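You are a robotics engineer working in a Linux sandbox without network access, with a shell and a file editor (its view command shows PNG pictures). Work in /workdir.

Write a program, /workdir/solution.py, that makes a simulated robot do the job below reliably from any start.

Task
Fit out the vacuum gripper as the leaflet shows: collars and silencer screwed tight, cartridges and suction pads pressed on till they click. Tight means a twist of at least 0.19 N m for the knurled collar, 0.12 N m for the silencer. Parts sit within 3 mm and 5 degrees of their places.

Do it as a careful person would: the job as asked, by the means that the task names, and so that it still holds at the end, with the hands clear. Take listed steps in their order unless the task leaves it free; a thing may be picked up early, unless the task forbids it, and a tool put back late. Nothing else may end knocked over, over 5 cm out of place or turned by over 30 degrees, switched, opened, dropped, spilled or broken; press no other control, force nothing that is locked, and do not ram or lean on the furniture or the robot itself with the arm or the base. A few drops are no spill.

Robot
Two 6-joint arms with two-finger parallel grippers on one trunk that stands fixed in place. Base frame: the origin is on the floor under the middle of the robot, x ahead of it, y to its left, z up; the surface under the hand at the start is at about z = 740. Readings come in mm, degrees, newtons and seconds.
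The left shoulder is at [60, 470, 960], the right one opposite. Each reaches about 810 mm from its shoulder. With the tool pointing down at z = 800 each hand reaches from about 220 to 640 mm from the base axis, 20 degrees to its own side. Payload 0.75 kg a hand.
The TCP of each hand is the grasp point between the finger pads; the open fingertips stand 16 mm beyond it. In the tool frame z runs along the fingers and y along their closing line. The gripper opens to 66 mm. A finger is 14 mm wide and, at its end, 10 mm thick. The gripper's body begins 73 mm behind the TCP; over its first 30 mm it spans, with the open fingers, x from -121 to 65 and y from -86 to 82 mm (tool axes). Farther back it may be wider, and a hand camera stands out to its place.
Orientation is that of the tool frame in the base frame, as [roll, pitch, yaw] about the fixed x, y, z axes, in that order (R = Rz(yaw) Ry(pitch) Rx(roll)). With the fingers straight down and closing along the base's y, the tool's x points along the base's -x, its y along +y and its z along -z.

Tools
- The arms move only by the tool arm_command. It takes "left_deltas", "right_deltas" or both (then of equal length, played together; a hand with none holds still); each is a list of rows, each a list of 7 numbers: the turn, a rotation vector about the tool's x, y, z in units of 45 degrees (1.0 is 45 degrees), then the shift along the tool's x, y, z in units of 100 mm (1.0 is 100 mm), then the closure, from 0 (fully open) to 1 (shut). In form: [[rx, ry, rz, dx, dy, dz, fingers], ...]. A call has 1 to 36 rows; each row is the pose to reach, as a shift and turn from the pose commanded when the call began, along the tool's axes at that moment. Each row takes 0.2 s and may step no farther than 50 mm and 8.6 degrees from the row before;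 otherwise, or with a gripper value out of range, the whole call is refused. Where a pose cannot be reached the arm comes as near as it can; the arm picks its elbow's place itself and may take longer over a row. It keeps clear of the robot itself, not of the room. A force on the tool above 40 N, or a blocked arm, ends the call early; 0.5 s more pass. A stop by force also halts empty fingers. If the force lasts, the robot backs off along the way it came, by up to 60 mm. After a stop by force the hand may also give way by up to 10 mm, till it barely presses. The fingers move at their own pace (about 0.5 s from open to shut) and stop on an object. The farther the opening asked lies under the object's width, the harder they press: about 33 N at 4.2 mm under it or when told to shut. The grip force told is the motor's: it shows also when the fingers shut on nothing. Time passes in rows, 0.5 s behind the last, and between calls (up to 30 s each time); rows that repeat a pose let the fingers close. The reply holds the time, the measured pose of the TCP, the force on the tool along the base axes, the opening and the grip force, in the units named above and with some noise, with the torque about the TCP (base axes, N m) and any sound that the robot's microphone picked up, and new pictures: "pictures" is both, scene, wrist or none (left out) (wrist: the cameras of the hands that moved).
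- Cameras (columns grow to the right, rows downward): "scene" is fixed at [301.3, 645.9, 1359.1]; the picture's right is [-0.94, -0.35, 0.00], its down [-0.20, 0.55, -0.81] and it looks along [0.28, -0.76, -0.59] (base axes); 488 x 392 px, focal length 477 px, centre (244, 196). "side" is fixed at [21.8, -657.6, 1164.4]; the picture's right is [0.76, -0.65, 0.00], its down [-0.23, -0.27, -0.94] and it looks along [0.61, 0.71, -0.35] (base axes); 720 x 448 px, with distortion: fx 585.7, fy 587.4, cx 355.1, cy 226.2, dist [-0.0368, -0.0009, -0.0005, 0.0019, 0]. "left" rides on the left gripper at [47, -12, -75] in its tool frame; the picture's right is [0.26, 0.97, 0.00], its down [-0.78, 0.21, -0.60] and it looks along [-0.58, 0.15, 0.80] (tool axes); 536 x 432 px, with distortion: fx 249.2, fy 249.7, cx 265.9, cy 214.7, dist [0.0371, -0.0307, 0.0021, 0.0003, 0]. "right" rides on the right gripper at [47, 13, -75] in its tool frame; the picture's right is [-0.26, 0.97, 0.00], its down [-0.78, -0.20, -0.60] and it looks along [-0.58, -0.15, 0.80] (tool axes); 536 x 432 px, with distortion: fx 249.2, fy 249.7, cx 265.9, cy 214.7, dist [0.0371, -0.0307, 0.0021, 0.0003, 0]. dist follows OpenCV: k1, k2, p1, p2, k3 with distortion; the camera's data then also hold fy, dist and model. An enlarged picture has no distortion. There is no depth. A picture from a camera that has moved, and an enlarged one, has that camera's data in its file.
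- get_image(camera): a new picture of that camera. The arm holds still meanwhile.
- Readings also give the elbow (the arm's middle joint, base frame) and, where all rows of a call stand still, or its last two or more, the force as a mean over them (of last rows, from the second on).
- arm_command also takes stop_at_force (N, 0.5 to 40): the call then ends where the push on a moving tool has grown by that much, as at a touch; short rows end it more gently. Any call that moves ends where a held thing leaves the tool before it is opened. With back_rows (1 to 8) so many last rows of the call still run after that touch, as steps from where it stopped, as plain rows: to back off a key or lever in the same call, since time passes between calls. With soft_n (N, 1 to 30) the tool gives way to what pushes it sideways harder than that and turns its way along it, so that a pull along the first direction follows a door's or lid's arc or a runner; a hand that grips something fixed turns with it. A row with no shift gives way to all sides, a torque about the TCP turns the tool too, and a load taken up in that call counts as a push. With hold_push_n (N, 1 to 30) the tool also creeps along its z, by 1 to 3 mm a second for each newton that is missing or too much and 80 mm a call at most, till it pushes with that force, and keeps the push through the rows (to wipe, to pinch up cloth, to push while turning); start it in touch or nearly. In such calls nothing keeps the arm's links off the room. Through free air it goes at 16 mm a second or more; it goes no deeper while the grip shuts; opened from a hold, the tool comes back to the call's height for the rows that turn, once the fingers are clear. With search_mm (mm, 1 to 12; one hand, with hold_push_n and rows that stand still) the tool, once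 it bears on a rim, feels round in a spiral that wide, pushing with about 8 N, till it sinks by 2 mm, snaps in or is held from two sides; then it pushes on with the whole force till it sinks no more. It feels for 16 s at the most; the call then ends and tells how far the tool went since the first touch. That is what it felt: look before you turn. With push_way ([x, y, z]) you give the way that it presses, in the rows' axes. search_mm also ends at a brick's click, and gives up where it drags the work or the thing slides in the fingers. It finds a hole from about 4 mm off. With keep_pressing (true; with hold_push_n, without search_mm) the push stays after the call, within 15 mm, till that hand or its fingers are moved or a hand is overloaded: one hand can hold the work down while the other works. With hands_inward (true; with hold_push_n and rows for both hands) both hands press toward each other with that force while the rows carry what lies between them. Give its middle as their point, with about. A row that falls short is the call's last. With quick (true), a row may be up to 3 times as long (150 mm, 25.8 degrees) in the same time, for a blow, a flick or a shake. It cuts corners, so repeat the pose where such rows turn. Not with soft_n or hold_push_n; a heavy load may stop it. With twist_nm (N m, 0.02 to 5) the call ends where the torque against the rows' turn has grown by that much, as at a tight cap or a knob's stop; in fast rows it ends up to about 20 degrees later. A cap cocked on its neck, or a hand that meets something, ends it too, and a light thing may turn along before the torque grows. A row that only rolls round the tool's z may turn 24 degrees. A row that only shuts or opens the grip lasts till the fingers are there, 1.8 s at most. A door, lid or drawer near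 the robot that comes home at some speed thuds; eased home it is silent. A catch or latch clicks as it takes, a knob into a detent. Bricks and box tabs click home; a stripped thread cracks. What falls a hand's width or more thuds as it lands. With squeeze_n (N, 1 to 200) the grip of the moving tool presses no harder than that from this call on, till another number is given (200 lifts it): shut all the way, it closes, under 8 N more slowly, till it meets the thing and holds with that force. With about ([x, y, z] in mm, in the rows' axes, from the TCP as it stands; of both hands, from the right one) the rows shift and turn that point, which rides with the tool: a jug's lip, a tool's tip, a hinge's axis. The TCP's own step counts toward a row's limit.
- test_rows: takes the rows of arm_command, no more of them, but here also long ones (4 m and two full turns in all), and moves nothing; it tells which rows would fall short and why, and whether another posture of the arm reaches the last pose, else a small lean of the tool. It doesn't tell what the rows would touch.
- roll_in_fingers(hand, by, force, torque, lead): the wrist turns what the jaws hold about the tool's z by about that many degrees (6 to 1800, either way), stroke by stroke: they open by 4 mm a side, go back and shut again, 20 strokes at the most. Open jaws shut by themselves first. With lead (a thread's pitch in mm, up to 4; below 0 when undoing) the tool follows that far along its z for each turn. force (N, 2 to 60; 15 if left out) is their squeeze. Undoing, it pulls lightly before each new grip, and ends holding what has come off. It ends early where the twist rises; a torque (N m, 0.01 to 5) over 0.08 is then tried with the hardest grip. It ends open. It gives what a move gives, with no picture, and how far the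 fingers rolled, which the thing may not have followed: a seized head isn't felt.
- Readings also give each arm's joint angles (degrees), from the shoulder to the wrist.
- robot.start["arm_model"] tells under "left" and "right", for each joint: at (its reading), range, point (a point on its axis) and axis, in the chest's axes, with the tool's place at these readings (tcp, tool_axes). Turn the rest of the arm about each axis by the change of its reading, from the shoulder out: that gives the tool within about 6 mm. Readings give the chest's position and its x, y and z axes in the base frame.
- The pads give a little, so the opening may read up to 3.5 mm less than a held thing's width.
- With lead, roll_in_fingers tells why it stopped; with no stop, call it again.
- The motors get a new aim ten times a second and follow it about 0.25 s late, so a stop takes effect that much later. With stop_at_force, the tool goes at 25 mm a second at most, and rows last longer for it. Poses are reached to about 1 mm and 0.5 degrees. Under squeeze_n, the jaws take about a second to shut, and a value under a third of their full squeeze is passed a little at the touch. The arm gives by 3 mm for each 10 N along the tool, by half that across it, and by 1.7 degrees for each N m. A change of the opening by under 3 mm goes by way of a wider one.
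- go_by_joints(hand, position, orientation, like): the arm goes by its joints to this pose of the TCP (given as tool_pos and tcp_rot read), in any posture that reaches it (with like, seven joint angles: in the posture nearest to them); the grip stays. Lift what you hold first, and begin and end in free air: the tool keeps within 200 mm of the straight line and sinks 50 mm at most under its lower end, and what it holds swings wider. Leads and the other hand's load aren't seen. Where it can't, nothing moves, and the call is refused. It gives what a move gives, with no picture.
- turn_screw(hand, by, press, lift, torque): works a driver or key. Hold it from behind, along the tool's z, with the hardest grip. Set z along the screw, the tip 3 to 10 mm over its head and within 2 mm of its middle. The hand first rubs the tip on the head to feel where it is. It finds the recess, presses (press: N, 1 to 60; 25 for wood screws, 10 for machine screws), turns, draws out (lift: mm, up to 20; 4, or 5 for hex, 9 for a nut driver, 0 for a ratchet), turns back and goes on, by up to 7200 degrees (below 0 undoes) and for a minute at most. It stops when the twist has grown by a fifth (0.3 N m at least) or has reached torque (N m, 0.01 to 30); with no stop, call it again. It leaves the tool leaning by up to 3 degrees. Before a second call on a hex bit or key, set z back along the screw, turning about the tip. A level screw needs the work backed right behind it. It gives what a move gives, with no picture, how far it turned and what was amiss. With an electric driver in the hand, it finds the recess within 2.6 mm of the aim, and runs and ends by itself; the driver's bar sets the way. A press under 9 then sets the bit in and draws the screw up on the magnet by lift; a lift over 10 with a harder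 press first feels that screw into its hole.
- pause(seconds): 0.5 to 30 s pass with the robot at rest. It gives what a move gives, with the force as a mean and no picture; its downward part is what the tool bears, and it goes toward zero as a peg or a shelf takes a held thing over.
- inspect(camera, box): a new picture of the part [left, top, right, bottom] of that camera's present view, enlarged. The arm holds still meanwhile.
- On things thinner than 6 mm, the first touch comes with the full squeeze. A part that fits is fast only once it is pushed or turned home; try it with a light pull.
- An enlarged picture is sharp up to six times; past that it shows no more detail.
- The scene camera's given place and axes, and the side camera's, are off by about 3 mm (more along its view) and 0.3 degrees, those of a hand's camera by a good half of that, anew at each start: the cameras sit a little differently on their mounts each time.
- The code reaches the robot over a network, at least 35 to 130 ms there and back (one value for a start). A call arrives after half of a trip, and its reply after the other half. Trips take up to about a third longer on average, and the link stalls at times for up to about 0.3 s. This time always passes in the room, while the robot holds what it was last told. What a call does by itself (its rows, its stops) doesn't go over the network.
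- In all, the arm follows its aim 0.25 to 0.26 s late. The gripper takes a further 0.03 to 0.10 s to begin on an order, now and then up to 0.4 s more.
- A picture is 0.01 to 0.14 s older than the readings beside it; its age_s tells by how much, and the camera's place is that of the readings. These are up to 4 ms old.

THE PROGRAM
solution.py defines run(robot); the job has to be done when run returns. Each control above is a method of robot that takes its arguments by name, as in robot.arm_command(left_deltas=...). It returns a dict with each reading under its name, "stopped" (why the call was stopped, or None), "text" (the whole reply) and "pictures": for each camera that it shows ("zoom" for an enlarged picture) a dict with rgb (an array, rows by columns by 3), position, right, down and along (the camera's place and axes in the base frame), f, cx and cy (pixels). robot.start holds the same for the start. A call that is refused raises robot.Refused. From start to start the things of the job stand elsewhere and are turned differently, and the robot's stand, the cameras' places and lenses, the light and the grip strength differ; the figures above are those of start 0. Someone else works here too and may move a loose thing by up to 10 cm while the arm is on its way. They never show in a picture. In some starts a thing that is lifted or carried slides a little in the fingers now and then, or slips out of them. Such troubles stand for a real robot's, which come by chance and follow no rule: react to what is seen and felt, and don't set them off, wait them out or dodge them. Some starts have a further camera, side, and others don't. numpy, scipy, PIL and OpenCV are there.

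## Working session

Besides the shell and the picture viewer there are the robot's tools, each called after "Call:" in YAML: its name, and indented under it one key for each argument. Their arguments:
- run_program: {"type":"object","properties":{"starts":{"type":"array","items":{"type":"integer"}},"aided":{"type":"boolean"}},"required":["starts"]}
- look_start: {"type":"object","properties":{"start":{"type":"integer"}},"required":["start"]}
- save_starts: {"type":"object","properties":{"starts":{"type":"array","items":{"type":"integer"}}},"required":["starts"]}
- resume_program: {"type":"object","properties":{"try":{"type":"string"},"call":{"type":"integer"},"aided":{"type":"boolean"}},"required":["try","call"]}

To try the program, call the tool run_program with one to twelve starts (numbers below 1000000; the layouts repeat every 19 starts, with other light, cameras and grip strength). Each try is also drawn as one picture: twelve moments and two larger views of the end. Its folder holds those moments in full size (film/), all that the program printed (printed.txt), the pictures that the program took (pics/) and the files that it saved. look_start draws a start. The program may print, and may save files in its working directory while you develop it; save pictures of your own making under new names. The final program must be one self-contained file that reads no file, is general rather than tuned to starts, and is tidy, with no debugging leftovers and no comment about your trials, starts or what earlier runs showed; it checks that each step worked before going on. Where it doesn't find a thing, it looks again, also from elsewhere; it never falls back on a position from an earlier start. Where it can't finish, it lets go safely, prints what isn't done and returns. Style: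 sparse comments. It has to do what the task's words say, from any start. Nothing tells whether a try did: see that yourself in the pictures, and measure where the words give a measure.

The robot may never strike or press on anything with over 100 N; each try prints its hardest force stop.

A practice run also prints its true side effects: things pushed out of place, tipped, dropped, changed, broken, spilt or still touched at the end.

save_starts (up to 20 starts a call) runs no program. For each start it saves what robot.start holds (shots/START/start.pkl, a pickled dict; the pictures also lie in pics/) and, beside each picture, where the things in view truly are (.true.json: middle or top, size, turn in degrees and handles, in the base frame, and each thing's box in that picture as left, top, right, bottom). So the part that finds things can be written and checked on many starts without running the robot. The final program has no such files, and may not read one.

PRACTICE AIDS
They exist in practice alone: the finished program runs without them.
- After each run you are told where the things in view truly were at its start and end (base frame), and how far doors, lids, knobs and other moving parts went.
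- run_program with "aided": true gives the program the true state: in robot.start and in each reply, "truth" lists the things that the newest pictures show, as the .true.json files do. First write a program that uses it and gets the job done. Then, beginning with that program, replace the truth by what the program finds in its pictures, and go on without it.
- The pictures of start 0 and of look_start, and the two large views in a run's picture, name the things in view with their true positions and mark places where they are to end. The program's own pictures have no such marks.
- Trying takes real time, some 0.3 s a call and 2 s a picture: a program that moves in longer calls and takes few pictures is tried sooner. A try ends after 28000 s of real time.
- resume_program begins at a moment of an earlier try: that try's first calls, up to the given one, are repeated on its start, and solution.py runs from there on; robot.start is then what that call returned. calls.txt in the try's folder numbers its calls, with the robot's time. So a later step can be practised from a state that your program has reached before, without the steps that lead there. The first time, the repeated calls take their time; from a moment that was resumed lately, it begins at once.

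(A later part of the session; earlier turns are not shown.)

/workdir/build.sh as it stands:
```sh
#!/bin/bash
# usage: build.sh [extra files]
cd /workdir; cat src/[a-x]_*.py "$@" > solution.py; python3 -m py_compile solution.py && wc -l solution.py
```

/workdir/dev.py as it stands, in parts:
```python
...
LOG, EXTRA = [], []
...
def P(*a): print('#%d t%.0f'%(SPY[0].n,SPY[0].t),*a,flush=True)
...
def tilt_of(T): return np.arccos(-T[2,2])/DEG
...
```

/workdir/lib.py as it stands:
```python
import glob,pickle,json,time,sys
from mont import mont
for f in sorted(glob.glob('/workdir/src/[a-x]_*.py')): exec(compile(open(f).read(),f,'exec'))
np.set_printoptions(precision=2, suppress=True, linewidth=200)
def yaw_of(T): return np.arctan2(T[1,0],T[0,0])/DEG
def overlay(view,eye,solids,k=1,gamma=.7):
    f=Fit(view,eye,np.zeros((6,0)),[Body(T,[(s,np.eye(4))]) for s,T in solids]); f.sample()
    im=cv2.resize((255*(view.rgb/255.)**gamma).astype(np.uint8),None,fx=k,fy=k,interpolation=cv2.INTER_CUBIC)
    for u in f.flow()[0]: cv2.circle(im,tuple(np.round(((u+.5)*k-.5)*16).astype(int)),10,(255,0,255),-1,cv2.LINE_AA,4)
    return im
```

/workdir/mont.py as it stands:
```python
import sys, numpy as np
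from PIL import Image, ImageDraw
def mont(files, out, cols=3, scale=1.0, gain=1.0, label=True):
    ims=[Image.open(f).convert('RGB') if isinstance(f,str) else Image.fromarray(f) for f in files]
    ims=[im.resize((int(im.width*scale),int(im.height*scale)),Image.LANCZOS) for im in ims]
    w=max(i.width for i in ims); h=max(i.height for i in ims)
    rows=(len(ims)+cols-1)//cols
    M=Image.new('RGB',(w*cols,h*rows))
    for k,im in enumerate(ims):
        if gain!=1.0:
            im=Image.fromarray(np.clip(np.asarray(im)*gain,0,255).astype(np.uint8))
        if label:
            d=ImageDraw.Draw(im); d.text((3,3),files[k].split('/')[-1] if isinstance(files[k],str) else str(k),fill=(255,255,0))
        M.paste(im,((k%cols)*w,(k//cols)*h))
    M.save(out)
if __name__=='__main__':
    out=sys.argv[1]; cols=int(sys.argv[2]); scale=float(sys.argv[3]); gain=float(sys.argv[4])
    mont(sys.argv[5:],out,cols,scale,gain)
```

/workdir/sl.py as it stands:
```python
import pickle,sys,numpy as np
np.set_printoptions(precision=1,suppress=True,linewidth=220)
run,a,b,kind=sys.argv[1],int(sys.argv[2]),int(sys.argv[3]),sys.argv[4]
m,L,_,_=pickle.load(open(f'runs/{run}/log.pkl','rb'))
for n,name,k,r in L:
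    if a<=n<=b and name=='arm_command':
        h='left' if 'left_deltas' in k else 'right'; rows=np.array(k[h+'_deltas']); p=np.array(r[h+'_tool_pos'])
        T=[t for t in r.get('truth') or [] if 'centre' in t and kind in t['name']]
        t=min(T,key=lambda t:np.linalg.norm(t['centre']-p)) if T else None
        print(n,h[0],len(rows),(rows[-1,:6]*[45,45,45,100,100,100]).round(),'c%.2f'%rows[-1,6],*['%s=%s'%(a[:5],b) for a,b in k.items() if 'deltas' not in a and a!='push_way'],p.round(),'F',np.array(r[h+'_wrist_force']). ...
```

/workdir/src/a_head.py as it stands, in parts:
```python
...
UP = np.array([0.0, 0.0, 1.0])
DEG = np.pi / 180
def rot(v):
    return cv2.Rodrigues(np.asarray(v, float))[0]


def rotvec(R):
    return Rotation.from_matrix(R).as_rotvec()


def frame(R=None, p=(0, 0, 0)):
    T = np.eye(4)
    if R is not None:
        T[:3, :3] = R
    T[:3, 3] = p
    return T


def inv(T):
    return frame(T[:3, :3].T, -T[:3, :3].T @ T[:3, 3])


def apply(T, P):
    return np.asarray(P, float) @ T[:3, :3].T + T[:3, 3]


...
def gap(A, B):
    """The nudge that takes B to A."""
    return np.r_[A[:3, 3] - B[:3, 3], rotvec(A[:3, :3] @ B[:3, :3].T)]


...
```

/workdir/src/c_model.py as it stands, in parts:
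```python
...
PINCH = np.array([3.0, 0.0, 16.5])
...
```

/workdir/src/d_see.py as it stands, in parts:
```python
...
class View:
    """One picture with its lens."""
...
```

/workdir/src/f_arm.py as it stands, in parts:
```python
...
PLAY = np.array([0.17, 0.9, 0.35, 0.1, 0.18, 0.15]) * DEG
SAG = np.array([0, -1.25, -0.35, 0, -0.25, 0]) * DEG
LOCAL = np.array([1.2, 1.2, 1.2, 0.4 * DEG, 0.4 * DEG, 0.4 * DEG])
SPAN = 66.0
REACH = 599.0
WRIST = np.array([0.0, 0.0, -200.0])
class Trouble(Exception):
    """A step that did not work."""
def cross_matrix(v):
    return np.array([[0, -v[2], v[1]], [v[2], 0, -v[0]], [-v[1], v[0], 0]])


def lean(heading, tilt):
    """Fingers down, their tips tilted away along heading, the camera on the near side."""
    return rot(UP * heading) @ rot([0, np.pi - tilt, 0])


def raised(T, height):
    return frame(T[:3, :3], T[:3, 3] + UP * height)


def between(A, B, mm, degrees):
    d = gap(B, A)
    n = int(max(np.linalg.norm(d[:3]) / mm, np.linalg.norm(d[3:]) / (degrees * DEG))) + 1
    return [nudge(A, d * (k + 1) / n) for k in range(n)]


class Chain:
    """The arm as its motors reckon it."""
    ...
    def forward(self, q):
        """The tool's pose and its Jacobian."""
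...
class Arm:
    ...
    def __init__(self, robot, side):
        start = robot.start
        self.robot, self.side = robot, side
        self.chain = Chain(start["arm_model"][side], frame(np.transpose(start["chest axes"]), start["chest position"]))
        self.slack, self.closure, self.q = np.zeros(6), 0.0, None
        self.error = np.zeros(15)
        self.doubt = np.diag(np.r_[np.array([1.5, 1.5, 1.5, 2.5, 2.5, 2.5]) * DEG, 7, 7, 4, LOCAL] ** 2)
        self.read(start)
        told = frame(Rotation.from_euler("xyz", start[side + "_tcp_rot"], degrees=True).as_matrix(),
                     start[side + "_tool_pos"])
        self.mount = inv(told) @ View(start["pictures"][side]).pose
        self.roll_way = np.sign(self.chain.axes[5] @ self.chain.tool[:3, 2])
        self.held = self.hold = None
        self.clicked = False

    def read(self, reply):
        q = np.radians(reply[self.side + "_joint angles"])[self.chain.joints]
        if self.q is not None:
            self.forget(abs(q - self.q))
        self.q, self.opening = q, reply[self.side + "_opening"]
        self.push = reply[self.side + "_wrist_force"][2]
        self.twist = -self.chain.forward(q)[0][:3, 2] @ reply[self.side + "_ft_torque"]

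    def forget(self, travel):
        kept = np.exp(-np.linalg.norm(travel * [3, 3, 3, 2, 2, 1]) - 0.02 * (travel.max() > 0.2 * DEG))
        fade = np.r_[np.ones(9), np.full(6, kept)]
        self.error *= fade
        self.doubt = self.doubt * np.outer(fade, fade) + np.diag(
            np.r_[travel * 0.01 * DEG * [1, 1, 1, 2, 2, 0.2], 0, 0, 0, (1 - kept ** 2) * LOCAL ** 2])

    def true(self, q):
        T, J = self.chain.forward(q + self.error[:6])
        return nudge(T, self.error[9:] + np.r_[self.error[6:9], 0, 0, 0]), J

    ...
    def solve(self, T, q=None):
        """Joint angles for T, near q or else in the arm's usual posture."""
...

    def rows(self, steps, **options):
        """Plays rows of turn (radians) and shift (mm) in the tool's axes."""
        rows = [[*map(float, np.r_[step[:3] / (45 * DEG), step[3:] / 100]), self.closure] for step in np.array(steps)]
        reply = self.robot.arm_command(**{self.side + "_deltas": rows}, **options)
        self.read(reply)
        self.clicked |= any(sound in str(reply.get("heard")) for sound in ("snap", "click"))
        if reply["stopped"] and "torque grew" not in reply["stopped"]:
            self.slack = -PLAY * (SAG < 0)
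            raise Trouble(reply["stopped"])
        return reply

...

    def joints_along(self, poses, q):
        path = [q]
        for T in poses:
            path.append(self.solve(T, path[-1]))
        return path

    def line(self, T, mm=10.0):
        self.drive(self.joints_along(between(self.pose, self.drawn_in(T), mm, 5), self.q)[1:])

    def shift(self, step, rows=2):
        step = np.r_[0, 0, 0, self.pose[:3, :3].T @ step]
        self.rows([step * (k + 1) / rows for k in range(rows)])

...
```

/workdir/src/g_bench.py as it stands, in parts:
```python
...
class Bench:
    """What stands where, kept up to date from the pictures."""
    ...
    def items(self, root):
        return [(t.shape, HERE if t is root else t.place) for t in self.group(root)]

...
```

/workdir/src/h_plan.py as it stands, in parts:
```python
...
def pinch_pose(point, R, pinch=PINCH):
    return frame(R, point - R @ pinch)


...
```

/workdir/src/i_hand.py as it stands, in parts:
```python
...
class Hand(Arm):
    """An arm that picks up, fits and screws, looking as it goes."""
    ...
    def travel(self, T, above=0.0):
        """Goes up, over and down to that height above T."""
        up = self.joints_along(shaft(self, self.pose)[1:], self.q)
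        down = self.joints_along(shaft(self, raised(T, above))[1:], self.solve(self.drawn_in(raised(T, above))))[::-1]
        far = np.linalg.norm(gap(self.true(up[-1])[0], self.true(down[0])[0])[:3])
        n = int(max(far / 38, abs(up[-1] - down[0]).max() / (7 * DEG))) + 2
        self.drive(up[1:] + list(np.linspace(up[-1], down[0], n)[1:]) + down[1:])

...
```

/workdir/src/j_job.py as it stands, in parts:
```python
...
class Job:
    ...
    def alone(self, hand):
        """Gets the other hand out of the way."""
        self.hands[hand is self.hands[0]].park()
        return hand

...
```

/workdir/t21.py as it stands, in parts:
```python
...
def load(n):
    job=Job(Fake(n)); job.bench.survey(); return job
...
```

```bash
cd /workdir && cat > t25.py <<'E'
from lib import *
def told(r,h): return frame(Rotation.from_euler("xyz", r[h+"_tcp_rot"], degrees=True).as_matrix(), r[h+"_tool_pos"])
for run in ('013_start0','013_start9','013_start12'):
    m,L,_,E=pickle.load(open(f'runs/{run}/log.pkl','rb')); st=E[0]
    for h in ('left','right'):
        ch=Chain(m[h],frame(np.transpose(st["chest axes"]), st["chest position"]))
        D=np.array([gap(told(r,h),ch.forward(np.radians(r[h+'_joint angles'])[ch.joints])[0]) for n,nm,k,r in L if h+'_deltas' in k])
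        print(run,h,'mean',D.mean(0)*[1,1,1,57,57,57],'std',D.std(0)*[1,1,1,57,57,57], st['chest position'])
print(m['left']); print(np.array([r['chest position'] for n,nm,k,r in L if 'chest position' in r]).std(0), [r['chest axes'] for n,nm,k,r in L[:3] if 'chest axes' in r])
print([r['left_joint angles'] for n,nm,k,r in L[14:30] if 'right_deltas' in k])
E
python3 t25.py
```

```text
013_start0 left mean [0.04 0.05 0.14 0.   0.   0.  ] std [0.65 0.64 0.69 0.07 0.08 0.07] [-0.0, 0.0, 959.9]
013_start0 right mean [ 0.02 -0.01  0.07  0.    0.    0.01] std [0.7  0.66 0.71 0.08 0.08 0.08] [-0.0, 0.0, 959.9]
013_start9 left mean [-0.44 -0.51  0.21  0.01 -0.   -0.  ] std [0.67 0.64 0.67 0.08 0.08 0.08] [0.4, 0.5, 959.8]
013_start9 right mean [-0.3  -0.57  0.14 -0.    0.   -0.02] std [0.65 0.67 0.72 0.07 0.08 0.08] [0.4, 0.5, 959.8]
013_start12 left mean [-0.    0.93  0.18  0.    0.   -0.  ] std [0.64 0.62 0.64 0.08 0.07 0.08] [-0.0, -0.9, 959.8]
013_start12 right mean [-0.08  0.77  0.29 -0.01 -0.    0.  ] std [0.67 0.67 0.69 0.07 0.07 0.09] [-0.0, -0.9, 959.8]
{'at': [24.75, 2.18, 0.0, 84.86, 0.14, 93.84, 24.55], 'range': [[-175.0, 175.0], [-104.0, 70.0], [0.0, 0.0], [2.0, 178.0], [-175.0, 175.0], [-105.0, 126.0], [-175.0, 175.0]], 'point': [[60.0, 470.0, -48.0], [60.0, 470.0, 0.0], [60.0, 470.0, 0.0], [124.4, 440.3, 297.5], [305.8, 356.7, 307.9], [396.5, 314.9, 313.0], [394.9, 315.3, 208.3]], 'axis': [[0.0, 0.0, -1.0], [0.4187, 0.9081, 0.0], [0.0, 0.0, 0.0], [0.4187, 0.9081, 0.0], [-0.9069, 0.4181, -0.0517], [0.4188, 0.9081, -0.0024], [0.0149, -0.0042, 0.9999]], 'slides': [False, False, False, False, False, False, False], 'tcp': [393.6, 315.7, 113.3], 'tool_axes': [[-0.9999, 0.0028, 0.0141], [0.0029, 1.0, 0.0041], [-0.0141, 0.0042, -0.9999]]}
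[0.05 0.03 0.  ] [[[1.0, 0.0, 0.0], [0.0, 1.0, 0.0], [0.0, 0.0, 1.0]], [[1.0, 0.0, 0.0], [0.0, 1.0, 0.0], [0.0, 0.0, 1.0]]]
[[-59.3, -22.5, 0.0, 115.1, -0.8, 85.0, 2.7], [-59.3, -22.5, 0.0, 115.2, -0.8, 85.0, 2.7], [-59.3, -22.6, 0.0, 115.2, -0.8, 85.0, 2.7], [-59.3, -22.6, 0.0, 115.2, -0.8, 85.0, 2.7], [-59.3, -22.6, 0.0, 115.2, -0.8, 85.0, 2.7], [-59.3, -22.6, 0.0, 115.2, -0.8, 85.0, 2.7], [-59.3, -22.6, 0.0, 115.2, -0.8, 85.0, 2.7], [-59.3, -22.6, 0.0, 115.2, -0.8, 85.1, 2.7], [-59.3, -22.6, 0.0, 115.2, -0.8, 85.1, 2.7], [-59.3, -22.6, 0.0, 115.2, -0.8, 85.1, 2.7], [-59.3, -22.6, 0.0, 115.3, -0.8, 85.1, 2.7], [-59.3, -22.6, 0.0, 115.3, -0.8, 85.1, 2.7], [-59.3, -22.7, 0.0, 115.3, -0.9, 85.1, 2.7], [-59.3, -22.7, 0.0, 115.3, -0.9, 85.1, 2.7], [-59.3, -22.7, 0.0, 115.3, -0.9, 85.1, 2.7]]
```

```bash
cd /workdir && cat > t26.py <<'E'
from lib import *
def track(run,h):
    m,L,_,E=pickle.load(open(f'runs/{run}/log.pkl','rb')); st=E[0]
    ch=Chain(m[h],frame(np.transpose(st["chest axes"]), [0,0,960]))
    def ik(T,q):
        for _ in range(30):
            at,J=ch.forward(q); e=gap(T,at); s=np.linalg.lstsq(J,e,rcond=None)[0]; q=np.clip(q+s*min(1,.1/max(abs(s).max(),1e-9)),*ch.range.T)
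            if abs(s).max()<1e-6: break
        return q
    q=np.radians(st[h+'_joint angles'])[ch.joints]; C=ch.forward(q)[0]; qc=q; out=[]; seg=0
    for n,nm,k,r in L:
        if h+'_deltas' not in k: continue
        row=np.array(k[h+'_deltas'][-1]); C=C@frame(rot(row[:3]*45*DEG),row[3:6]*100)
        q0,qc0=q,qc; q=np.radians(r[h+'_joint angles'])[ch.joints]
        stop=bool(r.get('stopped')) or 'hold_push_n' in k
        if stop: C=ch.forward(q)[0]; seg+=1
        qc=ik(C,q.copy())
        out.append(dict(n=n,seg=seg,q=q/DEG,qc=qc/DEG,dq=(q-q0)/DEG,dc=(qc-qc0)/DEG,F=r[h+'_wrist_force'],rows=len(k[h+'_deltas']),stop=stop,grip=r[h+'_finger_force'],t=r['t'],stretch=np.linalg.norm(apply(ch.forward(q)[0],WRIST)-ch.points[1]),M=r[h+'_ft_torque'],J=ch.forward(q)[1]))
    return out
if __name__=='__main__':
    o=track(sys.argv[1],sys.argv[2])
    for d in o:
        if int(sys.argv[3])<=d['n']<=int(sys.argv[4]): print(d['n'],d['rows'],'%.0f'%d['stretch'],'dc',d['dc'][:5],'dq',d['dq'][:5].round(1),'off',(d['qc']-d['q'])[:5],'S' if d['stop'] else '')
E
python3 t26.py 013_start0 left 52 81
```

```text
55 31 602 dc [103.64  78.11 -84.76   3.01  -5.38] dq [104.2  77.6 -87.7   2.1  -3.3] off [-0.   -1.21  3.3  -0.02 -1.84] 
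56 1 601 dc [ 0.  0. -0. -0.  0.] dq [ 0.   0.   0.1  0.  -0.1] off [-0.   -1.21  3.2  -0.02 -1.74] 
57 4 596 dc [-0.84  1.59  4.26 -1.86 -3.83] dq [-0.7  0.4  6.5 -1.7 -5. ] off [-0.14 -0.02  0.96 -0.18 -0.57] 
58 1 596 dc [-0.  0. -0. -0.  0.] dq [-0.1  0.   0.1  0.  -0.1] off [-0.04 -0.02  0.86 -0.18 -0.47] 
59 7 597 dc [ 0.   -0.06  0.12  0.03 -0.14] dq [ 0.   0.7 -0.7  0.   0.4] off [-0.03 -0.78  1.68 -0.15 -1.01] 
60 2 599 dc [ 0.33  2.04 -1.89 -0.06 -0.16] dq [ 0.   2.1 -1.8  0.   0. ] off [ 0.3  -0.85  1.6  -0.21 -1.17] 
61 2 600 dc [ 0.31  0.99 -1.53 -0.06  0.53] dq [ 0.3  0.9 -1.7  0.   0.4] off [ 0.3  -0.75  1.77 -0.27 -1.04] 
62 2 599 dc [ 0.   -0.42  1.24  0.   -0.82] dq [ 0.   0.   0.7  0.  -0.6] off [ 0.3  -1.17  2.31 -0.27 -1.26] 
63 1 600 dc [-0.  0. -0.  0.  0.] dq [ 0.   0.4 -1.   0.   0.8] off [ 0.3  -1.57  3.31 -0.27 -2.06] 
64 19 600 dc [ 0.01  0.03 -0.06 -0.06  0.03] dq [ 0.1  0.1 -0.1 -0.3 -0.1] off [ 0.21 -1.64  3.35 -0.03 -1.93] 
65 1 601 dc [ 0. -0.  0. -0. -0.] dq [ 0.   0.2 -0.5  0.   0.4] off [ 0.21 -1.84  3.85 -0.03 -2.33] 
66 13 599 dc [-0.01 -0.03  0.06  0.06 -0.03] dq [ 0.1 -0.2  1.8  0.2 -1.2] off [ 0.1  -1.67  2.11 -0.17 -1.16] 
67 2 600 dc [-0.16  0.64 -1.87  0.03  1.24] dq [ 0.   0.2 -1.   0.   0.8] off [-0.05 -1.24  1.24 -0.14 -0.72] 
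68 2 602 dc [-0.16  0.53 -1.36  0.03  0.84] dq [-0.2  0.6 -2.9  0.1  1.5] off [-0.01 -1.31  2.78 -0.22 -1.38] 
69 2 599 dc [-0.01 -1.61  3.99  0.01 -2.37] dq [-0.1 -0.5  4.2  0.  -2.4] off [ 0.08 -2.43  2.56 -0.2  -1.35] 
70 2 601 dc [ 0.11  1.34 -3.76 -0.03  2.41] dq [ 0.   0.3 -2.6  0.   1.7] off [ 0.19 -1.38  1.41 -0.23 -0.64] 
71 1 601 dc [ 0. -0.  0. -0. -0.] dq [ 0.1  0.   0.  -0.2  0.1] off [ 0.09 -1.38  1.41 -0.03 -0.74] 
72 19 601 dc [ 0.01  0.04 -0.07 -0.06  0.04] dq [ 0.1  0.  -0.4  0.1  0.3] off [-0.   -1.35  1.73 -0.2  -1.01] 
73 1 601 dc [ 0. -0.  0.  0. -0.] dq [ 0.   0.1 -0.1 -0.2  0. ] off [-0.   -1.45  1.83  0.   -1.01] 
74 13 602 dc [-0.01 -0.04  0.07  0.06 -0.04] dq [ 0.   0.1 -0.8  0.1  0.5] off [-0.01 -1.58  2.71 -0.03 -1.54] 
75 2 600 dc [-0.03 -0.65  1.93  0.01 -1.28] dq [ 0.  -0.4  3.1  0.1 -2. ] off [-0.04 -1.83  1.53 -0.12 -0.82] 
76 2 603 dc [-0.06  1.22 -3.15  0.    1.92] dq [ 0.   1.  -4.8  0.   2.8] off [-0.1  -1.61  3.19 -0.12 -1.7 ] 
77 2 600 dc [-0.07 -1.65  4.28  0.02 -2.63] dq [-0.1 -0.6  4.6  0.  -2.7] off [-0.07 -2.65  2.87 -0.1  -1.63] 
78 2 603 dc [ 0.04  1.42 -3.84 -0.02  2.43] dq [ 0.   0.7 -5.1  0.   2.9] off [-0.02 -1.93  4.12 -0.11 -2.11] 
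79 2 599 dc [ 0.02 -2.02  5.23  0.01 -3.21] dq [ 0.  -0.8  6.3  0.  -3.7] off [ 0.   -3.15  3.05 -0.11 -1.62] 
80 2 602 dc [ 0.05  2.12 -5.75 -0.02  3.63] dq [ 0.   0.5 -5.   0.   3.2] off [ 0.05 -1.53  2.31 -0.13 -1.19] 
81 1 604 dc [ 0. -0.  0.  0. -0.] dq [ 0.7  0.9 -2.6  0.1  1.8] off [-0.65 -2.43  4.91 -0.23 -2.99] 
```

```bash
cd /workdir && python3 t26.py 013_start12 left 478 540 | cut -c1-170
```

```text
478 2 410 dc [ 0.07  1.54  0.32 -0.02 -1.85] dq [ 0.1  1.1  0.4  0.  -1.9] off [-0.2   0.6   0.33  0.   -0.05] 
479 2 407 dc [-0.01  0.74  0.57 -0.02 -1.31] dq [ 0.   0.8  0.6 -0.1 -1.4] off [-0.21  0.54  0.3   0.08  0.04] 
480 2 407 dc [ 0.04  0.18  0.15 -0.   -0.33] dq [ 0.   0.2  0.1  0.  -0.3] off [-0.17  0.52  0.35  0.08  0.01] 
481 1 406 dc [-0. -0. -0. -0.  0.] dq [ 0.1  0.   0.2  0.1 -0.2] off [-0.27  0.52  0.15 -0.02  0.21] 
482 19 406 dc [ 0.01 -0.    0.   -0.07 -0.  ] dq [ 0.   0.2 -0.1  0.1  0.1] off [-0.27  0.32  0.25 -0.19  0.11] 
483 1 406 dc [ 0. -0.  0. -0.  0.] dq [0. 0. 0. 0. 0.] off [-0.27  0.32  0.25 -0.19  0.11] 
484 13 406 dc [-0.01  0.   -0.    0.07  0.  ] dq [ 0.   0.   0.  -0.2  0.2] off [-0.27  0.32  0.25  0.08 -0.09] 
485 1 406 dc [-0.  0. -0. -0.  0.] dq [-0.1  0.   0.   0.   0. ] off [-0.17  0.32  0.25  0.08 -0.09] 
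486 19 406 dc [ 0.01 -0.    0.   -0.07 -0.  ] dq [ 0.1  0.2  0.   0.  -0.2] off [-0.27  0.12  0.25  0.01  0.11] 
487 1 406 dc [-0. -0. -0.  0.  0.] dq [-0.1  0.   0.   0.   0. ] off [-0.17  0.12  0.25  0.01  0.11] 
488 13 405 dc [-0.01  0.   -0.    0.07  0.  ] dq [-0.2  0.   0.3  0.1 -0.2] off [ 0.03  0.12 -0.05 -0.02  0.31] 
489 2 405 dc [ 0.17  0.3  -0.5   0.    0.2 ] dq [0. 0. 0. 0. 0.] off [ 0.2   0.42 -0.55 -0.02  0.51] 
490 2 406 dc [ 0.17  0.3  -0.5   0.    0.2 ] dq [ 0.1  0.1 -0.2  0.   0.1] off [ 0.26  0.62 -0.84 -0.02  0.61] 
491 2 407 dc [ 0.08  0.2  -0.32  0.    0.13] dq [ 0.   0.2 -0.3  0.   0.2] off [ 0.35  0.62 -0.87 -0.02  0.54] 
492 1 407 dc [-0.  0.  0.  0. -0.] dq [ 0.2  0.1  0.  -0.2  0. ] off [ 0.15  0.52 -0.87  0.18  0.54] 
493 19 408 dc [ 0.01 -0.    0.   -0.07 -0.  ] dq [ 0.1  0.3 -0.3 -0.1  0.4] off [ 0.05  0.22 -0.56  0.21  0.13] 
494 1 408 dc [ 0.  0.  0. -0. -0.] dq [0. 0. 0. 0. 0.] off [ 0.05  0.22 -0.56  0.21  0.13] 
495 13 411 dc [-0.01  0.   -0.    0.07  0.  ] dq [ 0.   0.  -0.6  0.1  0.2] off [ 0.05  0.22  0.03  0.18 -0.06] 
496 2 411 dc [-0.09 -0.27  0.58 -0.   -0.31] dq [0. 0. 0. 0. 0.] off [-0.05 -0.05  0.61  0.18 -0.37] 
497 2 408 dc [-0.1  -0.27  0.58 -0.   -0.31] dq [ 0.   0.   0.6  0.  -0.3] off [-0.14 -0.32  0.59  0.18 -0.38] 
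498 1 408 dc [ 0. -0.  0.  0.  0.] dq [0.  0.  0.  0.1 0. ] off [-0.14 -0.32  0.59  0.08 -0.38] 
499 19 407 dc [ 0.01 -0.    0.   -0.07 -0.  ] dq [-0.1  0.   0.3 -0.2 -0.7] off [-0.04 -0.32  0.29  0.2   0.31] 
500 1 407 dc [ 0.  0.  0. -0. -0.] dq [0. 0. 0. 0. 0.] off [-0.04 -0.32  0.29  0.2   0.31] 
501 13 407 dc [-0.01  0.   -0.    0.07  0.  ] dq [0.  0.  0.  0.2 0.2] off [-0.04 -0.32  0.29  0.08  0.12] 
502 1 407 dc [ 0. -0.  0.  0. -0.] dq [0. 0. 0. 0. 0.] off [-0.04 -0.32  0.29  0.08  0.12] 
503 19 407 dc [ 0.01 -0.    0.   -0.07 -0.  ] dq [0.1 0.  0.1 0.  0. ] off [-0.14 -0.32  0.19  0.    0.11] 
504 1 407 dc [ 0. -0. -0.  0.  0.] dq [0. 0. 0. 0. 0.] off [-0.14 -0.32  0.19  0.    0.11] 
505 13 407 dc [-0.01  0.   -0.    0.07  0.  ] dq [ 0.  -0.1  0.   0.1  0.2] off [-0.14 -0.22  0.19 -0.02 -0.08] 
506 2 407 dc [-0.19  0.25 -0.42  0.    0.17] dq [0. 0. 0. 0. 0.] off [-0.33  0.03 -0.24 -0.02  0.09] 
507 2 408 dc [-0.19  0.25 -0.43  0.    0.17] dq [-0.2  0.  -0.4  0.   0.2] off [-0.32  0.29 -0.26 -0.02  0.06] 
508 1 409 dc [-0.  0. -0.  0. -0.] dq [ 0.1  0.1 -0.2  0.1  0.3] off [-0.42  0.19 -0.06 -0.12 -0.24] 
509 19 409 dc [ 0.01 -0.    0.   -0.07 -0.  ] dq [ 0.   0.1  0.  -0.2 -0.1] off [-0.41  0.08 -0.06  0.01 -0.15] 
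510 1 409 dc [-0.  0. -0.  0.  0.] dq [-0.4  0.   0.   0.  -0.4] off [-0.01  0.08 -0.06  0.01  0.25] 
511 13 409 dc [-0.01  0.   -0.    0.07  0.  ] dq [0.  0.  0.  0.1 0.3] off [-0.02  0.09 -0.06 -0.02 -0.04] 
512 2 409 dc [ 0.27  0.06  0.19 -0.01 -0.24] dq [ 0.3  0.   0.  -0.1  0. ] off [-0.05  0.15  0.12  0.08 -0.29] 
513 2 409 dc [ 0.04  0.05  0.19 -0.   -0.25] dq [ 0.1  0.   0.   0.  -0.1] off [-0.11  0.2   0.32  0.07 -0.43] 
514 2 409 dc [-0.05  0.    0.28 -0.   -0.28] dq [ 0.   0.   0.   0.  -0.5] off [-0.16  0.2   0.6   0.07 -0.21] 
515 2 407 dc [-0.05 -0.26  0.7  -0.01 -0.45] dq [ 0.   0.   0.6  0.  -0.4] off [-0.21 -0.06  0.7   0.07 -0.26] 
516 1 406 dc [ 0.  0.  0. -0. -0.] dq [ 0.   0.   0.1  0.  -0.1] off [-0.21 -0.06  0.6   0.07 -0.16] 
517 19 406 dc [ 0.01 -0.    0.   -0.07 -0.  ] dq [ 0.1  0.1  0.2 -0.1 -0.1] off [-0.31 -0.16  0.41  0.09 -0.07] 
518 1 406 dc [-0.  0.  0. -0. -0.] dq [-0.1  0.   0.   0.   0. ] off [-0.21 -0.16  0.41  0.09 -0.07] 
519 13 405 dc [-0.01  0.   -0.    0.07  0.  ] dq [-0.2  0.   0.2  0.1 -0.1] off [-0.01 -0.16  0.2   0.07  0.04] 
520 2 405 dc [ 0.12  0.16 -0.57  0.    0.42] dq [0.  0.  0.  0.  0.3] off [ 0.11 -0.   -0.37  0.07  0.15] 
521 2 408 dc [ 0.12  0.31 -0.83  0.01  0.52] dq [ 0.1  0.  -0.8  0.   0.5] off [ 0.13  0.31 -0.4   0.08  0.17] 
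522 1 408 dc [-0.  0.  0.  0.  0.] dq [0.2 0.  0.  0.1 0.1] off [-0.07  0.31 -0.4  -0.02  0.07] 
523 19 408 dc [-0.13 -0.21  0.3  -0.28 -0.17] dq [-0.2  0.1 -0.1 -0.3 -0.1] off [0. 0. 0. 0. 0.] S
524 1 408 dc [0. 0. 0. 0. 0.] dq [0. 0. 0. 0. 0.] off [0. 0. 0. 0. 0.] 
525 8 409 dc [-0.01  0.01 -0.02  0.08  0.07] dq [ 0.1  0.1 -0.1  0.1  0.1] off [-0.11 -0.09  0.08 -0.02 -0.03] 
526 1 409 dc [-0.  0.  0. -0. -0.] dq [0.  0.  0.  0.  0.2] off [-0.11 -0.09  0.08 -0.02 -0.23] 
527 31 409 dc [ 0.01  0.09 -0.08  0.22  0.23] dq [-0.1  0.   0.   0.2  0. ] off [0. 0. 0. 0. 0.] S
528 1 409 dc [-0.  0.  0.  0. -0.] dq [0. 0. 0. 0. 0.] off [-0.  0.  0.  0. -0.] 
529 1 409 dc [-0.   -0.    0.    0.01 -0.  ] dq [0. 0. 0. 0. 0.] off [-0.   -0.    0.    0.01 -0.  ] 
530 1 409 dc [-0. -0.  0.  0. -0.] dq [0. 0. 0. 0. 0.] off [-0.   -0.    0.    0.01 -0.  ] 
531 31 409 dc [-0.1   0.   -0.    0.19  0.  ] dq [-0.1  0.   0.   0.2  0. ] off [0. 0. 0. 0. 0.] S
532 1 409 dc [-0. -0.  0.  0.  0.] dq [0. 0. 0. 0. 0.] off [-0. -0.  0.  0.  0.] 
533 2 409 dc [ 0.    0.   -0.   -0.04  0.01] dq [0.  0.  0.  0.  0.3] off [ 0.    0.   -0.   -0.04 -0.29] 
534 3 416 dc [-0.01 -4.24 -2.18  0.05  4.28] dq [ 0.1 -3.5 -1.9 -0.1  4. ] off [-0.1  -0.74 -0.28  0.11 -0.01] 
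535 1 416 dc [ 0. -0. -0.  0.  0.] dq [0.  0.  0.  0.  0.1] off [-0.1  -0.74 -0.28  0.11 -0.11] 
536 12 331 dc [-10.57  -2.41  20.56   0.06 -24.79] dq [-10.4  -4.4  20.6   0.2 -24.5] off [-0.28  1.24 -0.32 -0.04 -0.39] 
537 1 331 dc [-0. -0.  0.  0.  0.] dq [ 0.   0.   0.   0.  -0.2] off [-0.28  1.24 -0.32 -0.04 -0.19] 
538 4 329 dc [ 0.61  4.8   0.82  0.17 -6.24] dq [ 0.7  5.2  0.4 -0.1 -6.2] off [-0.37  0.85  0.11  0.24 -0.23] 
539 1 329 dc [-0.  0. -0. -0.  0.] dq [0.  0.  0.  0.1 0. ] off [-0.37  0.85  0.11  0.14 -0.23] 
540 2 326 dc [-0.32  0.99  0.46  0.09 -1.45] dq [-0.1  0.9  0.5  0.1 -1.4] off [-0.58  0.94  0.06  0.13 -0.28] 
```

```bash
cd /workdir && python3 sl.py 013_start6 760 772 collar; python3 - <<'E'
import re,glob
for f in sorted(glob.glob('runs/013_*/out.txt')):
    out=[]; kind=None; n=0
    for l in open(f):
        if ' PICK ' in l: kind=l.split()[4]; n+=1
        m=re.search(r'grip ([\d.]+) n(\d+) \[(.*?)\] \[(.*?)\]',l)
        if m:
            d=list(map(float,m[3].split())); a=list(map(float,m[4].split()))
            if max(map(abs,d))>2 or max(map(abs,a))>4 or float(m[1])<.45: out.append('%s %s %s %s %s'%(l.split()[0],kind,m[1],d,a))
    print(f[5:16],n,'picks',out)
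E
```

```text
760 l 2 [0. 0. 0. 1. 1. 2.] c0.41 [537. 207. 774.] F [-4.  1.  3.] o 38.7 g0 ([536, 194, 760], 74, 0)  
761 l 2 [0. 0. 0. 1. 1. 1.] c0.41 [536. 206. 771.] F [-4.  2.  2.] o 38.7 g0 ([536, 194, 760], 74, 0)  
762 l 2 [ 0.  0.  0.  0.  1. -0.] c0.41 [536. 206. 771.] F [-1.  0.  3.] o 38.7 g0 ([536, 194, 760], 74, 0)  
763 l 2 [ 0.  0.  0.  0.  1. -0.] c0.41 [536. 207. 771.] F [-3.  1.  2.] o 38.7 g0 ([536, 194, 760], 74, 0)  
764 l 1 [0. 0. 0. 0. 0. 0.] c1.00 squee=200 [537. 207. 770.] F [-4.  1.  1.] o 23.1 g33 ([536, 195, 760], 74, 0)  
765 l 4 [  0.  -1.   0. -16.  -2. -31.] c1.00 [536. 210. 794.] F [ 6. -4. -5.] o 23.1 g33 ([536, 196, 784], 74, 0)  
766 l 17 [  13.    2.   21.  -89. -274.  -50.] c1.00 [536. 205. 931.] F [ 1. -1.  3.] o 0.2 g26 ([560, 108, 832], 59, 0)  e is now the measured one
767 l 1 [0. 0. 0. 0. 0. 0.] c0.55 [534. 205. 929.] F [ 0. -0.  2.] o 29.8 g0 ([560, 108, 832], 59, 0)  
768 l 21 [ -24.   21.  -86.  401.  247. -373.] c0.55 [ 188.  680. 1048.] F [ 2.  5. -0.] o 29.8 g0 ([533, 234, 760], 105, 0)  
771 l 24 [  24.  -20.   82.  219. -507.  224.] c0.41 [520. 240. 827.] F [1. 0. 3.] o 39.0 g0 ([534, 232, 760], 105, 0)  
772 l 1 [0. 0. 0. 0. 0. 0.] c0.41 pictu=wrist [520. 241. 825.] F [ 1. -1.  2.] o 39.0 g0 ([561, 185, 760], 100, 0)  
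013_start0/ 20 picks []
013_start1/ 2 picks []
013_start12 18 picks ['#843 large 0.75 [-3.4, -0.3, -1.1] [0.7, 0.6]']
013_start15 15 picks []
013_start2/ 18 picks ['#353 sleeve 0.63 [-0.4, 0.3, 4.2] [0.5, 3.9]']
013_start3/ 1 picks []
013_start4/ 3 picks []
013_start6/ 21 picks ['#306 sleeve 0.63 [-1.9, 0.2, 5.4] [0.4, 4.2]', '#672 collar 0.55 [-2.1, -0.2, -0.4] [-0.1, -0.5]']
013_start7/ 14 picks []
013_start9/ 20 picks ['#289 sleeve 0.74 [-0.4, 0.0, -1.1] [0.1, -4.3]', '#359 sleeve 0.65 [-1.3, 0.2, 5.1] [0.6, 4.4]', '#402 collar 0.54 [-2.5, 0.1, -0.8] [0.0, 0.2]']
```

```bash
cd /workdir && cat > t27.py <<'E'
from t26 import *
for run,h in (('013_start12','left'),('013_start12','right'),('013_start0','left'),('013_start6','right'),('013_start15','right')):
    o=track(run,h)
    for d in o: d['tau']=d['J'].T@np.r_[d['F'],np.array(d['M'])*1000]/1000; d['off']=d['qc']-d['q']
    X=[];Y=[];M=[[] for _ in range(5)]
    for a,b in zip(o,o[1:]):
        if a['seg']==b['seg'] and abs(b['dq'][:5]).max()<3 and b['stretch']<570 and b['n']==a['n']+1:
            X.append(b['off']-a['off']); Y.append(b['tau']-a['tau'])
            if b['grip']<2 and b['rows']==2:
                for j in range(5):
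                    if abs(b['dq'][j])>0.15: M[j].append((np.sign(b['dq'][j]),b['tau'][j]))
    X=np.array(X);Y=np.array(Y); K=(X*Y).sum(0)/(X*X).sum(0)
    print(run,h,'K Nm/deg',K[:5],'res deg',((Y-K*X).std(0)/abs(K)/1.41)[:5])
    for j in (0,1,2,4):
        m=np.array(M[j]); print('   j',j,*['%+d: %.2f±%.2f (%d)'%(s,(m[m[:,0]==s,1]/K[j]).mean(),(m[m[:,0]==s,1]/K[j]).std(),(m[:,0]==s).sum()) for s in (-1,1) if (m[:,0]==s).any()])
E
python3 t27.py
```

```text
013_start12 left K Nm/deg [-0.57 -2.47 -2.13 -0.08 -0.77] res deg [0.44 0.3  0.33 1.17 0.52]
   j 0 -1: 0.11±0.32 (7) +1: 0.05±0.35 (7)
   j 1 -1: -0.63±0.00 (1) +1: 0.20±0.29 (62)
   j 2 -1: -0.95±0.26 (24) +1: 0.45±0.16 (33)
   j 4 -1: -0.06±0.64 (69) +1: -1.40±0.76 (20)
013_start12 right K Nm/deg [-0.66 -2.8  -2.   -0.03 -0.32] res deg [0.44 0.17 0.26 2.37 1.  ]
   j 0 -1: -0.23±0.44 (3) +1: 0.41±0.46 (2)
   j 1 +1: 0.29±0.27 (30)
   j 2 -1: -1.10±0.10 (7) +1: 0.54±0.17 (11)
   j 4 -1: 0.17±1.09 (24) +1: -4.13±0.32 (5)
013_start0 left K Nm/deg [-1.14 -1.22 -1.61  0.08 -0.78] res deg [0.26 0.71 0.61 1.28 0.76]
   j 0 -1: -0.31±0.15 (4) +1: 0.41±0.23 (2)
   j 1 +1: 0.46±0.66 (45)
   j 2 -1: -1.18±0.21 (20) +1: 0.54±0.21 (19)
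   j 4 -1: -0.31±0.75 (36) +1: -1.71±0.24 (11)
013_start6 right K Nm/deg [ 0.11 -1.87 -1.63 -0.15 -0.78] res deg [2.57 0.3  0.36 0.47 0.38]
   j 0 -1: 4.35±1.44 (2) +1: -4.79±2.88 (2)
   j 1 +1: 0.44±0.32 (44)
   j 2 -1: -1.16±0.12 (9) +1: 0.50±0.19 (20)
   j 4 -1: -0.02±0.36 (40) +1: -1.36±0.21 (6)
013_start15 right K Nm/deg [-0.4  -3.66 -2.68 -0.02 -0.54] res deg [0.57 0.2  0.22 3.7  0.64]
   j 0 -1: -0.05±0.43 (12) +1: 0.57±0.61 (5)
   j 1 -1: -0.55±0.05 (2) +1: 0.19±0.16 (65)
   j 2 -1: -0.62±0.33 (19) +1: 0.35±0.13 (49)
   j 4 -1: 0.15±0.56 (72) +1: -1.55±1.30 (13)
```

```bash
cd /workdir && python3 - <<'E'
s=open('src/f_arm.py').read()
def sub(a,b):
    global s
    assert a in s,a; s=s.replace(a,b,1)
sub('''        self.slack, self.closure, self.q = np.zeros(6), 0.0, None
''','''        self.q = self.aim = np.radians(start[side + "_joint angles"])[self.chain.joints]
        self.closure = 0.0
''')
sub('''        if self.q is not None:
            self.forget(abs(q - self.q))
''','''        self.forget(abs(q - self.q))
''')
sub('''        self.twist = -self''','''        if self.push < 5:
            self.aim = np.clip(self.aim, q - PLAY, q + PLAY)
        self.twist = -self''')
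a=s.index('    def rows(self'); b=s.index('    def joints_along')
s=s[:a]+'''    def play(self, aims, **options):
        """Commands these joint angles, one after the other."""
        poses = [self.chain.forward(self.aim + SAG)[0]]
        for aim in aims:
            poses += between(poses[-1], self.chain.forward(aim + SAG)[0], 48, 23.5 if options.get("twist_nm") else 8.4)
        self.aim = aims[-1]
        for k in range(0, len(poses) - 1, 36):
            steps = [inv(poses[k]) @ T for T in poses[k + 1:k + 37]]
            rows = [[*map(float, np.r_[rotvec(T[:3, :3]) / (45 * DEG), T[:3, 3] / 100]), self.closure] for T in steps]
            reply = self.robot.arm_command(**{self.side + "_deltas": rows}, **options)
            self.read(reply)
            self.clicked |= any(sound in str(reply.get("heard")) for sound in ("snap", "click"))
            if reply["stopped"]:
                self.aim = self.q
                if "search_mm" not in options and "torque grew" not in reply["stopped"]:
                    raise Trouble(reply["stopped"])
        return reply

    def drive(self, path):
        """Goes through joint angles, each joint led by its play."""
        reached, aims = self.q, [self.aim]
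        for q in path:
            moves = abs(q - reached) > 0.025 * DEG
            aims.append(np.where(moves, q + PLAY * np.sign(q - reached), aims[-1]))
            reached = np.where(moves, q, reached)
        self.play(aims[1:])

'''+s[b:]
a=s.index('    def shift(self'); 
s=s[:a]+'''    def shift(self, point, step, lead=0.8):
        """Moves a point (tool axes) a little, by waist, shoulder and wrist alone."""
        T, J = self.true(self.q)
        J = J[:3] - cross_matrix(T[:3, :3] @ point) @ J[3:]
        by = np.zeros(6)
        by[FINE] = np.linalg.solve(J[:, FINE], step)
        way = np.sign(by) * (abs(by) > 0.2 * PLAY)
        start = self.aim + lead * way * np.maximum(PLAY - way * (self.aim - self.q), 0)
        self.play([start + by / 2, start + by])

    def roll(self, to, pace, twist=5.0):
        """Rolls the wrist alone to that angle. True if the twist ended it."""
        by = np.eye(6)[5] * self.roll_way * (to - self.rolled) * DEG
        n = int(min(abs(to - self.rolled) / pace + 1, 36))
        return bool(self.play([self.aim + by * (k + 1) / n for k in range(n)], twist_nm=twist)["stopped"])

    def fingers(self, opening, **options):
        self.closure = float(np.clip(1 - opening / SPAN, 0, 1))
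        self.play([self.aim], **options)

    def picture(self):
        return View(self.play([self.aim], pictures="wrist")["pictures"][self.side])


'''
sub('SPAN = 66.0','FINE = [0, 1, 4]\nSPAN = 66.0')
open('src/f_arm.py','w').write(s)
E
cat > e7.py <<'E'
def main(robot):
    b=Bench(robot); h=Hand(robot,'left',b); rng=np.random.default_rng(1)
    def old(point,step):
        T=h.chain.forward(h.aim+SAG)[0]; q=h.aim+SAG
        for _ in range(10):
            at,J=h.chain.forward(q); q=q+np.clip(np.linalg.lstsq(J,gap(frame(T[:3,:3],T[:3,3]+step),at),rcond=None)[0],-.05,.05)
        q=q-SAG; h.play([(h.aim+q)/2,q])
    V={'old':old,'l0':lambda p,s:h.shift(p,s,0),'l.6':lambda p,s:h.shift(p,s,.6),'l1':lambda p,s:h.shift(p,s,1)}
    h.travel(frame(lean(0,0),(450,480,950)))
    for stretch,tilt,z in ((400,0,760),(530,0,760),(580,15,845),(590,28,845),(598,14,845)):
        R=lean(3*DEG,tilt*DEG)
        T=min((pinch_pose(np.array([x,490.,z]),R) for x in range(300,800)),key=lambda T:abs(h.stretch(T)-stretch))
        for name,f in V.items():
            res=[]
            for rep in range(4):
                h.line(raised(T,60)); h.line(raised(T,20)); goal=apply(T,PINCH)+np.r_[rng.normal(0,1.5,2),0]; hist=[]
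                for n in range(10):
                    miss=goal-h.at(PINCH); hist.append(miss)
                    if -1.5<miss[2]<3 and np.linalg.norm(miss[:2])<.8: break
                    f(PINCH,np.r_[0.9*miss[:2],np.clip(0.75*miss[2],-12,0) if miss[2]<2 else 0.5*miss[2]])
                p=h.at(PINCH); t=tilt_of(h.pose)-tilt; f(PINCH,UP*12); d=h.at(PINCH)-p
                res.append('%d z%+.1f t%+.1f up(%.1f %.0f)'%(n,miss[2],t,np.linalg.norm(d[:2]),d[2])); EXTRA.append((stretch,name,hist))
            P(stretch,name,' | '.join(res))
E
./build.sh dev.py e7.py
```

```text
1352 solution.py
```

Call:
run_program:
  starts: [0,9]

```text
start 0: the program ran to its end; ended at 807 s after 698 calls; force stops 0; side effects: none; picture: runs/014_start0/film.png
truly, at the start (base frame, mm): spacer sleeve middle [654.0, 229.0, 765.0], turned 86.0 degrees; spacer sleeve middle [649.0, 169.0, 765.0], turned 86.0 degrees; spacer sleeve middle [598.0, 233.0, 765.0], turned 86.0 degrees; spacer sleeve middle [594.0, 173.0, 765.0], turned 86.0 degrees; knurled collar middle [542.0, 237.0, 760.0], turned 86.0 degrees; large suction pad middle [536.0, -201.0, 772.0], turned 79.0 degrees; knurled collar middle [538.0, 177.0, 760.0], turned 86.0 degrees; large suction pad middle [450.0, -257.0, 772.0], turned 79.0 degrees; knurled collar middle [486.0, 241.0, 760.0], turned 86.0 degrees; small suction pad middle [522.0, -272.0, 772.0], turned 79.0 degrees; knurled collar middle [482.0, 181.0, 760.0], turned 86.0 degrees; small suction pad middle [464.0, -186.0, 772.0], turned 79.0 degrees; silencer middle [612.0, -253.0, 784.0], turned 79.0 degrees; ejector cartridge middle [621.0, -206.0, 771.0], turned 79.0 degrees; filter cartridge middle [602.0, -300.0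, 768.0], turned 79.0 degrees; pad board middle [533.0, -237.0, 753.0], turned -101.0 degrees
truly, at the end (base frame, mm): spacer sleeve middle [654.0, 229.0, 765.0], turned 86.0 degrees; spacer sleeve middle [649.0, 169.0, 765.0], turned 86.0 degrees; spacer sleeve middle [598.0, 233.0, 765.0], turned 86.0 degrees; spacer sleeve middle [594.0, 173.0, 765.0], turned 86.0 degrees; knurled collar middle [542.0, 237.0, 760.0], turned 86.0 degrees; large suction pad middle [536.0, -201.0, 772.0], turned 79.0 degrees; knurled collar middle [538.0, 177.0, 760.0], turned 86.0 degrees; large suction pad middle [450.0, -257.0, 772.0], turned 79.0 degrees; knurled collar middle [486.0, 241.0, 760.0], turned 86.0 degrees; small suction pad middle [522.0, -272.0, 772.0], turned 79.0 degrees; knurled collar middle [482.0, 181.0, 760.0], turned 86.0 degrees; small suction pad middle [464.0, -186.0, 772.0], turned 79.0 degrees; silencer middle [612.0, -253.0, 784.0], turned 79.0 degrees; ejector cartridge middle [621.0, -206.0, 771.0], turned 79.0 degrees; filter cartridge middle [602.0, -300.0, 768.0], turned 79.0 degrees; sleeve board middle [568.0, 205.0, 750.0], turned -94.0 degrees

start 9: the program ran to its end; ended at 768 s after 667 calls; force stops 0; side effects: none; picture: runs/014_start9/film.png
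truly, at the start (base frame, mm): spacer sleeve middle [586.0, 256.0, 765.0], turned 80.0 degrees; spacer sleeve middle [576.0, 197.0, 765.0], turned 80.0 degrees; spacer sleeve middle [531.0, 266.0, 765.0], turned 80.0 degrees; spacer sleeve middle [521.0, 207.0, 765.0], turned 80.0 degrees; knurled collar middle [476.0, 276.0, 760.0], turned 80.0 degrees; large suction pad middle [533.0, -161.0, 772.0], turned 77.0 degrees; knurled collar middle [466.0, 217.0, 760.0], turned 80.0 degrees; large suction pad middle [445.0, -215.0, 772.0], turned 77.0 degrees; knurled collar middle [421.0, 286.0, 760.0], turned 80.0 degrees; small suction pad middle [517.0, -231.0, 772.0], turned 77.0 degrees; knurled collar middle [411.0, 226.0, 760.0], turned 80.0 degrees; small suction pad middle [461.0, -145.0, 772.0], turned 77.0 degrees; silencer middle [607.0, -215.0, 784.0], turned 77.0 degrees; ejector cartridge middle [618.0, -168.0, 771.0], turned 77.0 degrees; filter cartridge middle [596.0, -262.0, 768.0], turned 77.0 degrees; pad board middle [529.0, -197.0, 753.0], turned -103.0 degrees
truly, at the end (base frame, mm): spacer sleeve middle [586.0, 256.0, 765.0], turned 80.0 degrees; spacer sleeve middle [576.0, 197.0, 765.0], turned 80.0 degrees; spacer sleeve middle [531.0, 266.0, 765.0], turned 80.0 degrees; spacer sleeve middle [521.0, 207.0, 765.0], turned 80.0 degrees; knurled collar middle [476.0, 276.0, 760.0], turned 80.0 degrees; large suction pad middle [533.0, -161.0, 772.0], turned 77.0 degrees; knurled collar middle [466.0, 217.0, 760.0], turned 80.0 degrees; large suction pad middle [445.0, -215.0, 772.0], turned 77.0 degrees; knurled collar middle [421.0, 286.0, 760.0], turned 80.0 degrees; small suction pad middle [517.0, -231.0, 772.0], turned 77.0 degrees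; knurled collar middle [411.0, 226.0, 760.0], turned 80.0 degrees; small suction pad middle [461.0, -145.0, 772.0], turned 77.0 degrees; silencer middle [607.0, -215.0, 784.0], turned 77.0 degrees; ejector cartridge middle [618.0, -168.0, 771.0], turned 77.0 degrees; filter cartridge middle [596.0, -262.0, 768.0], turned 77.0 degrees; pad board middle [529.0, -197.0, 753.0], turned -103.0 degrees
```

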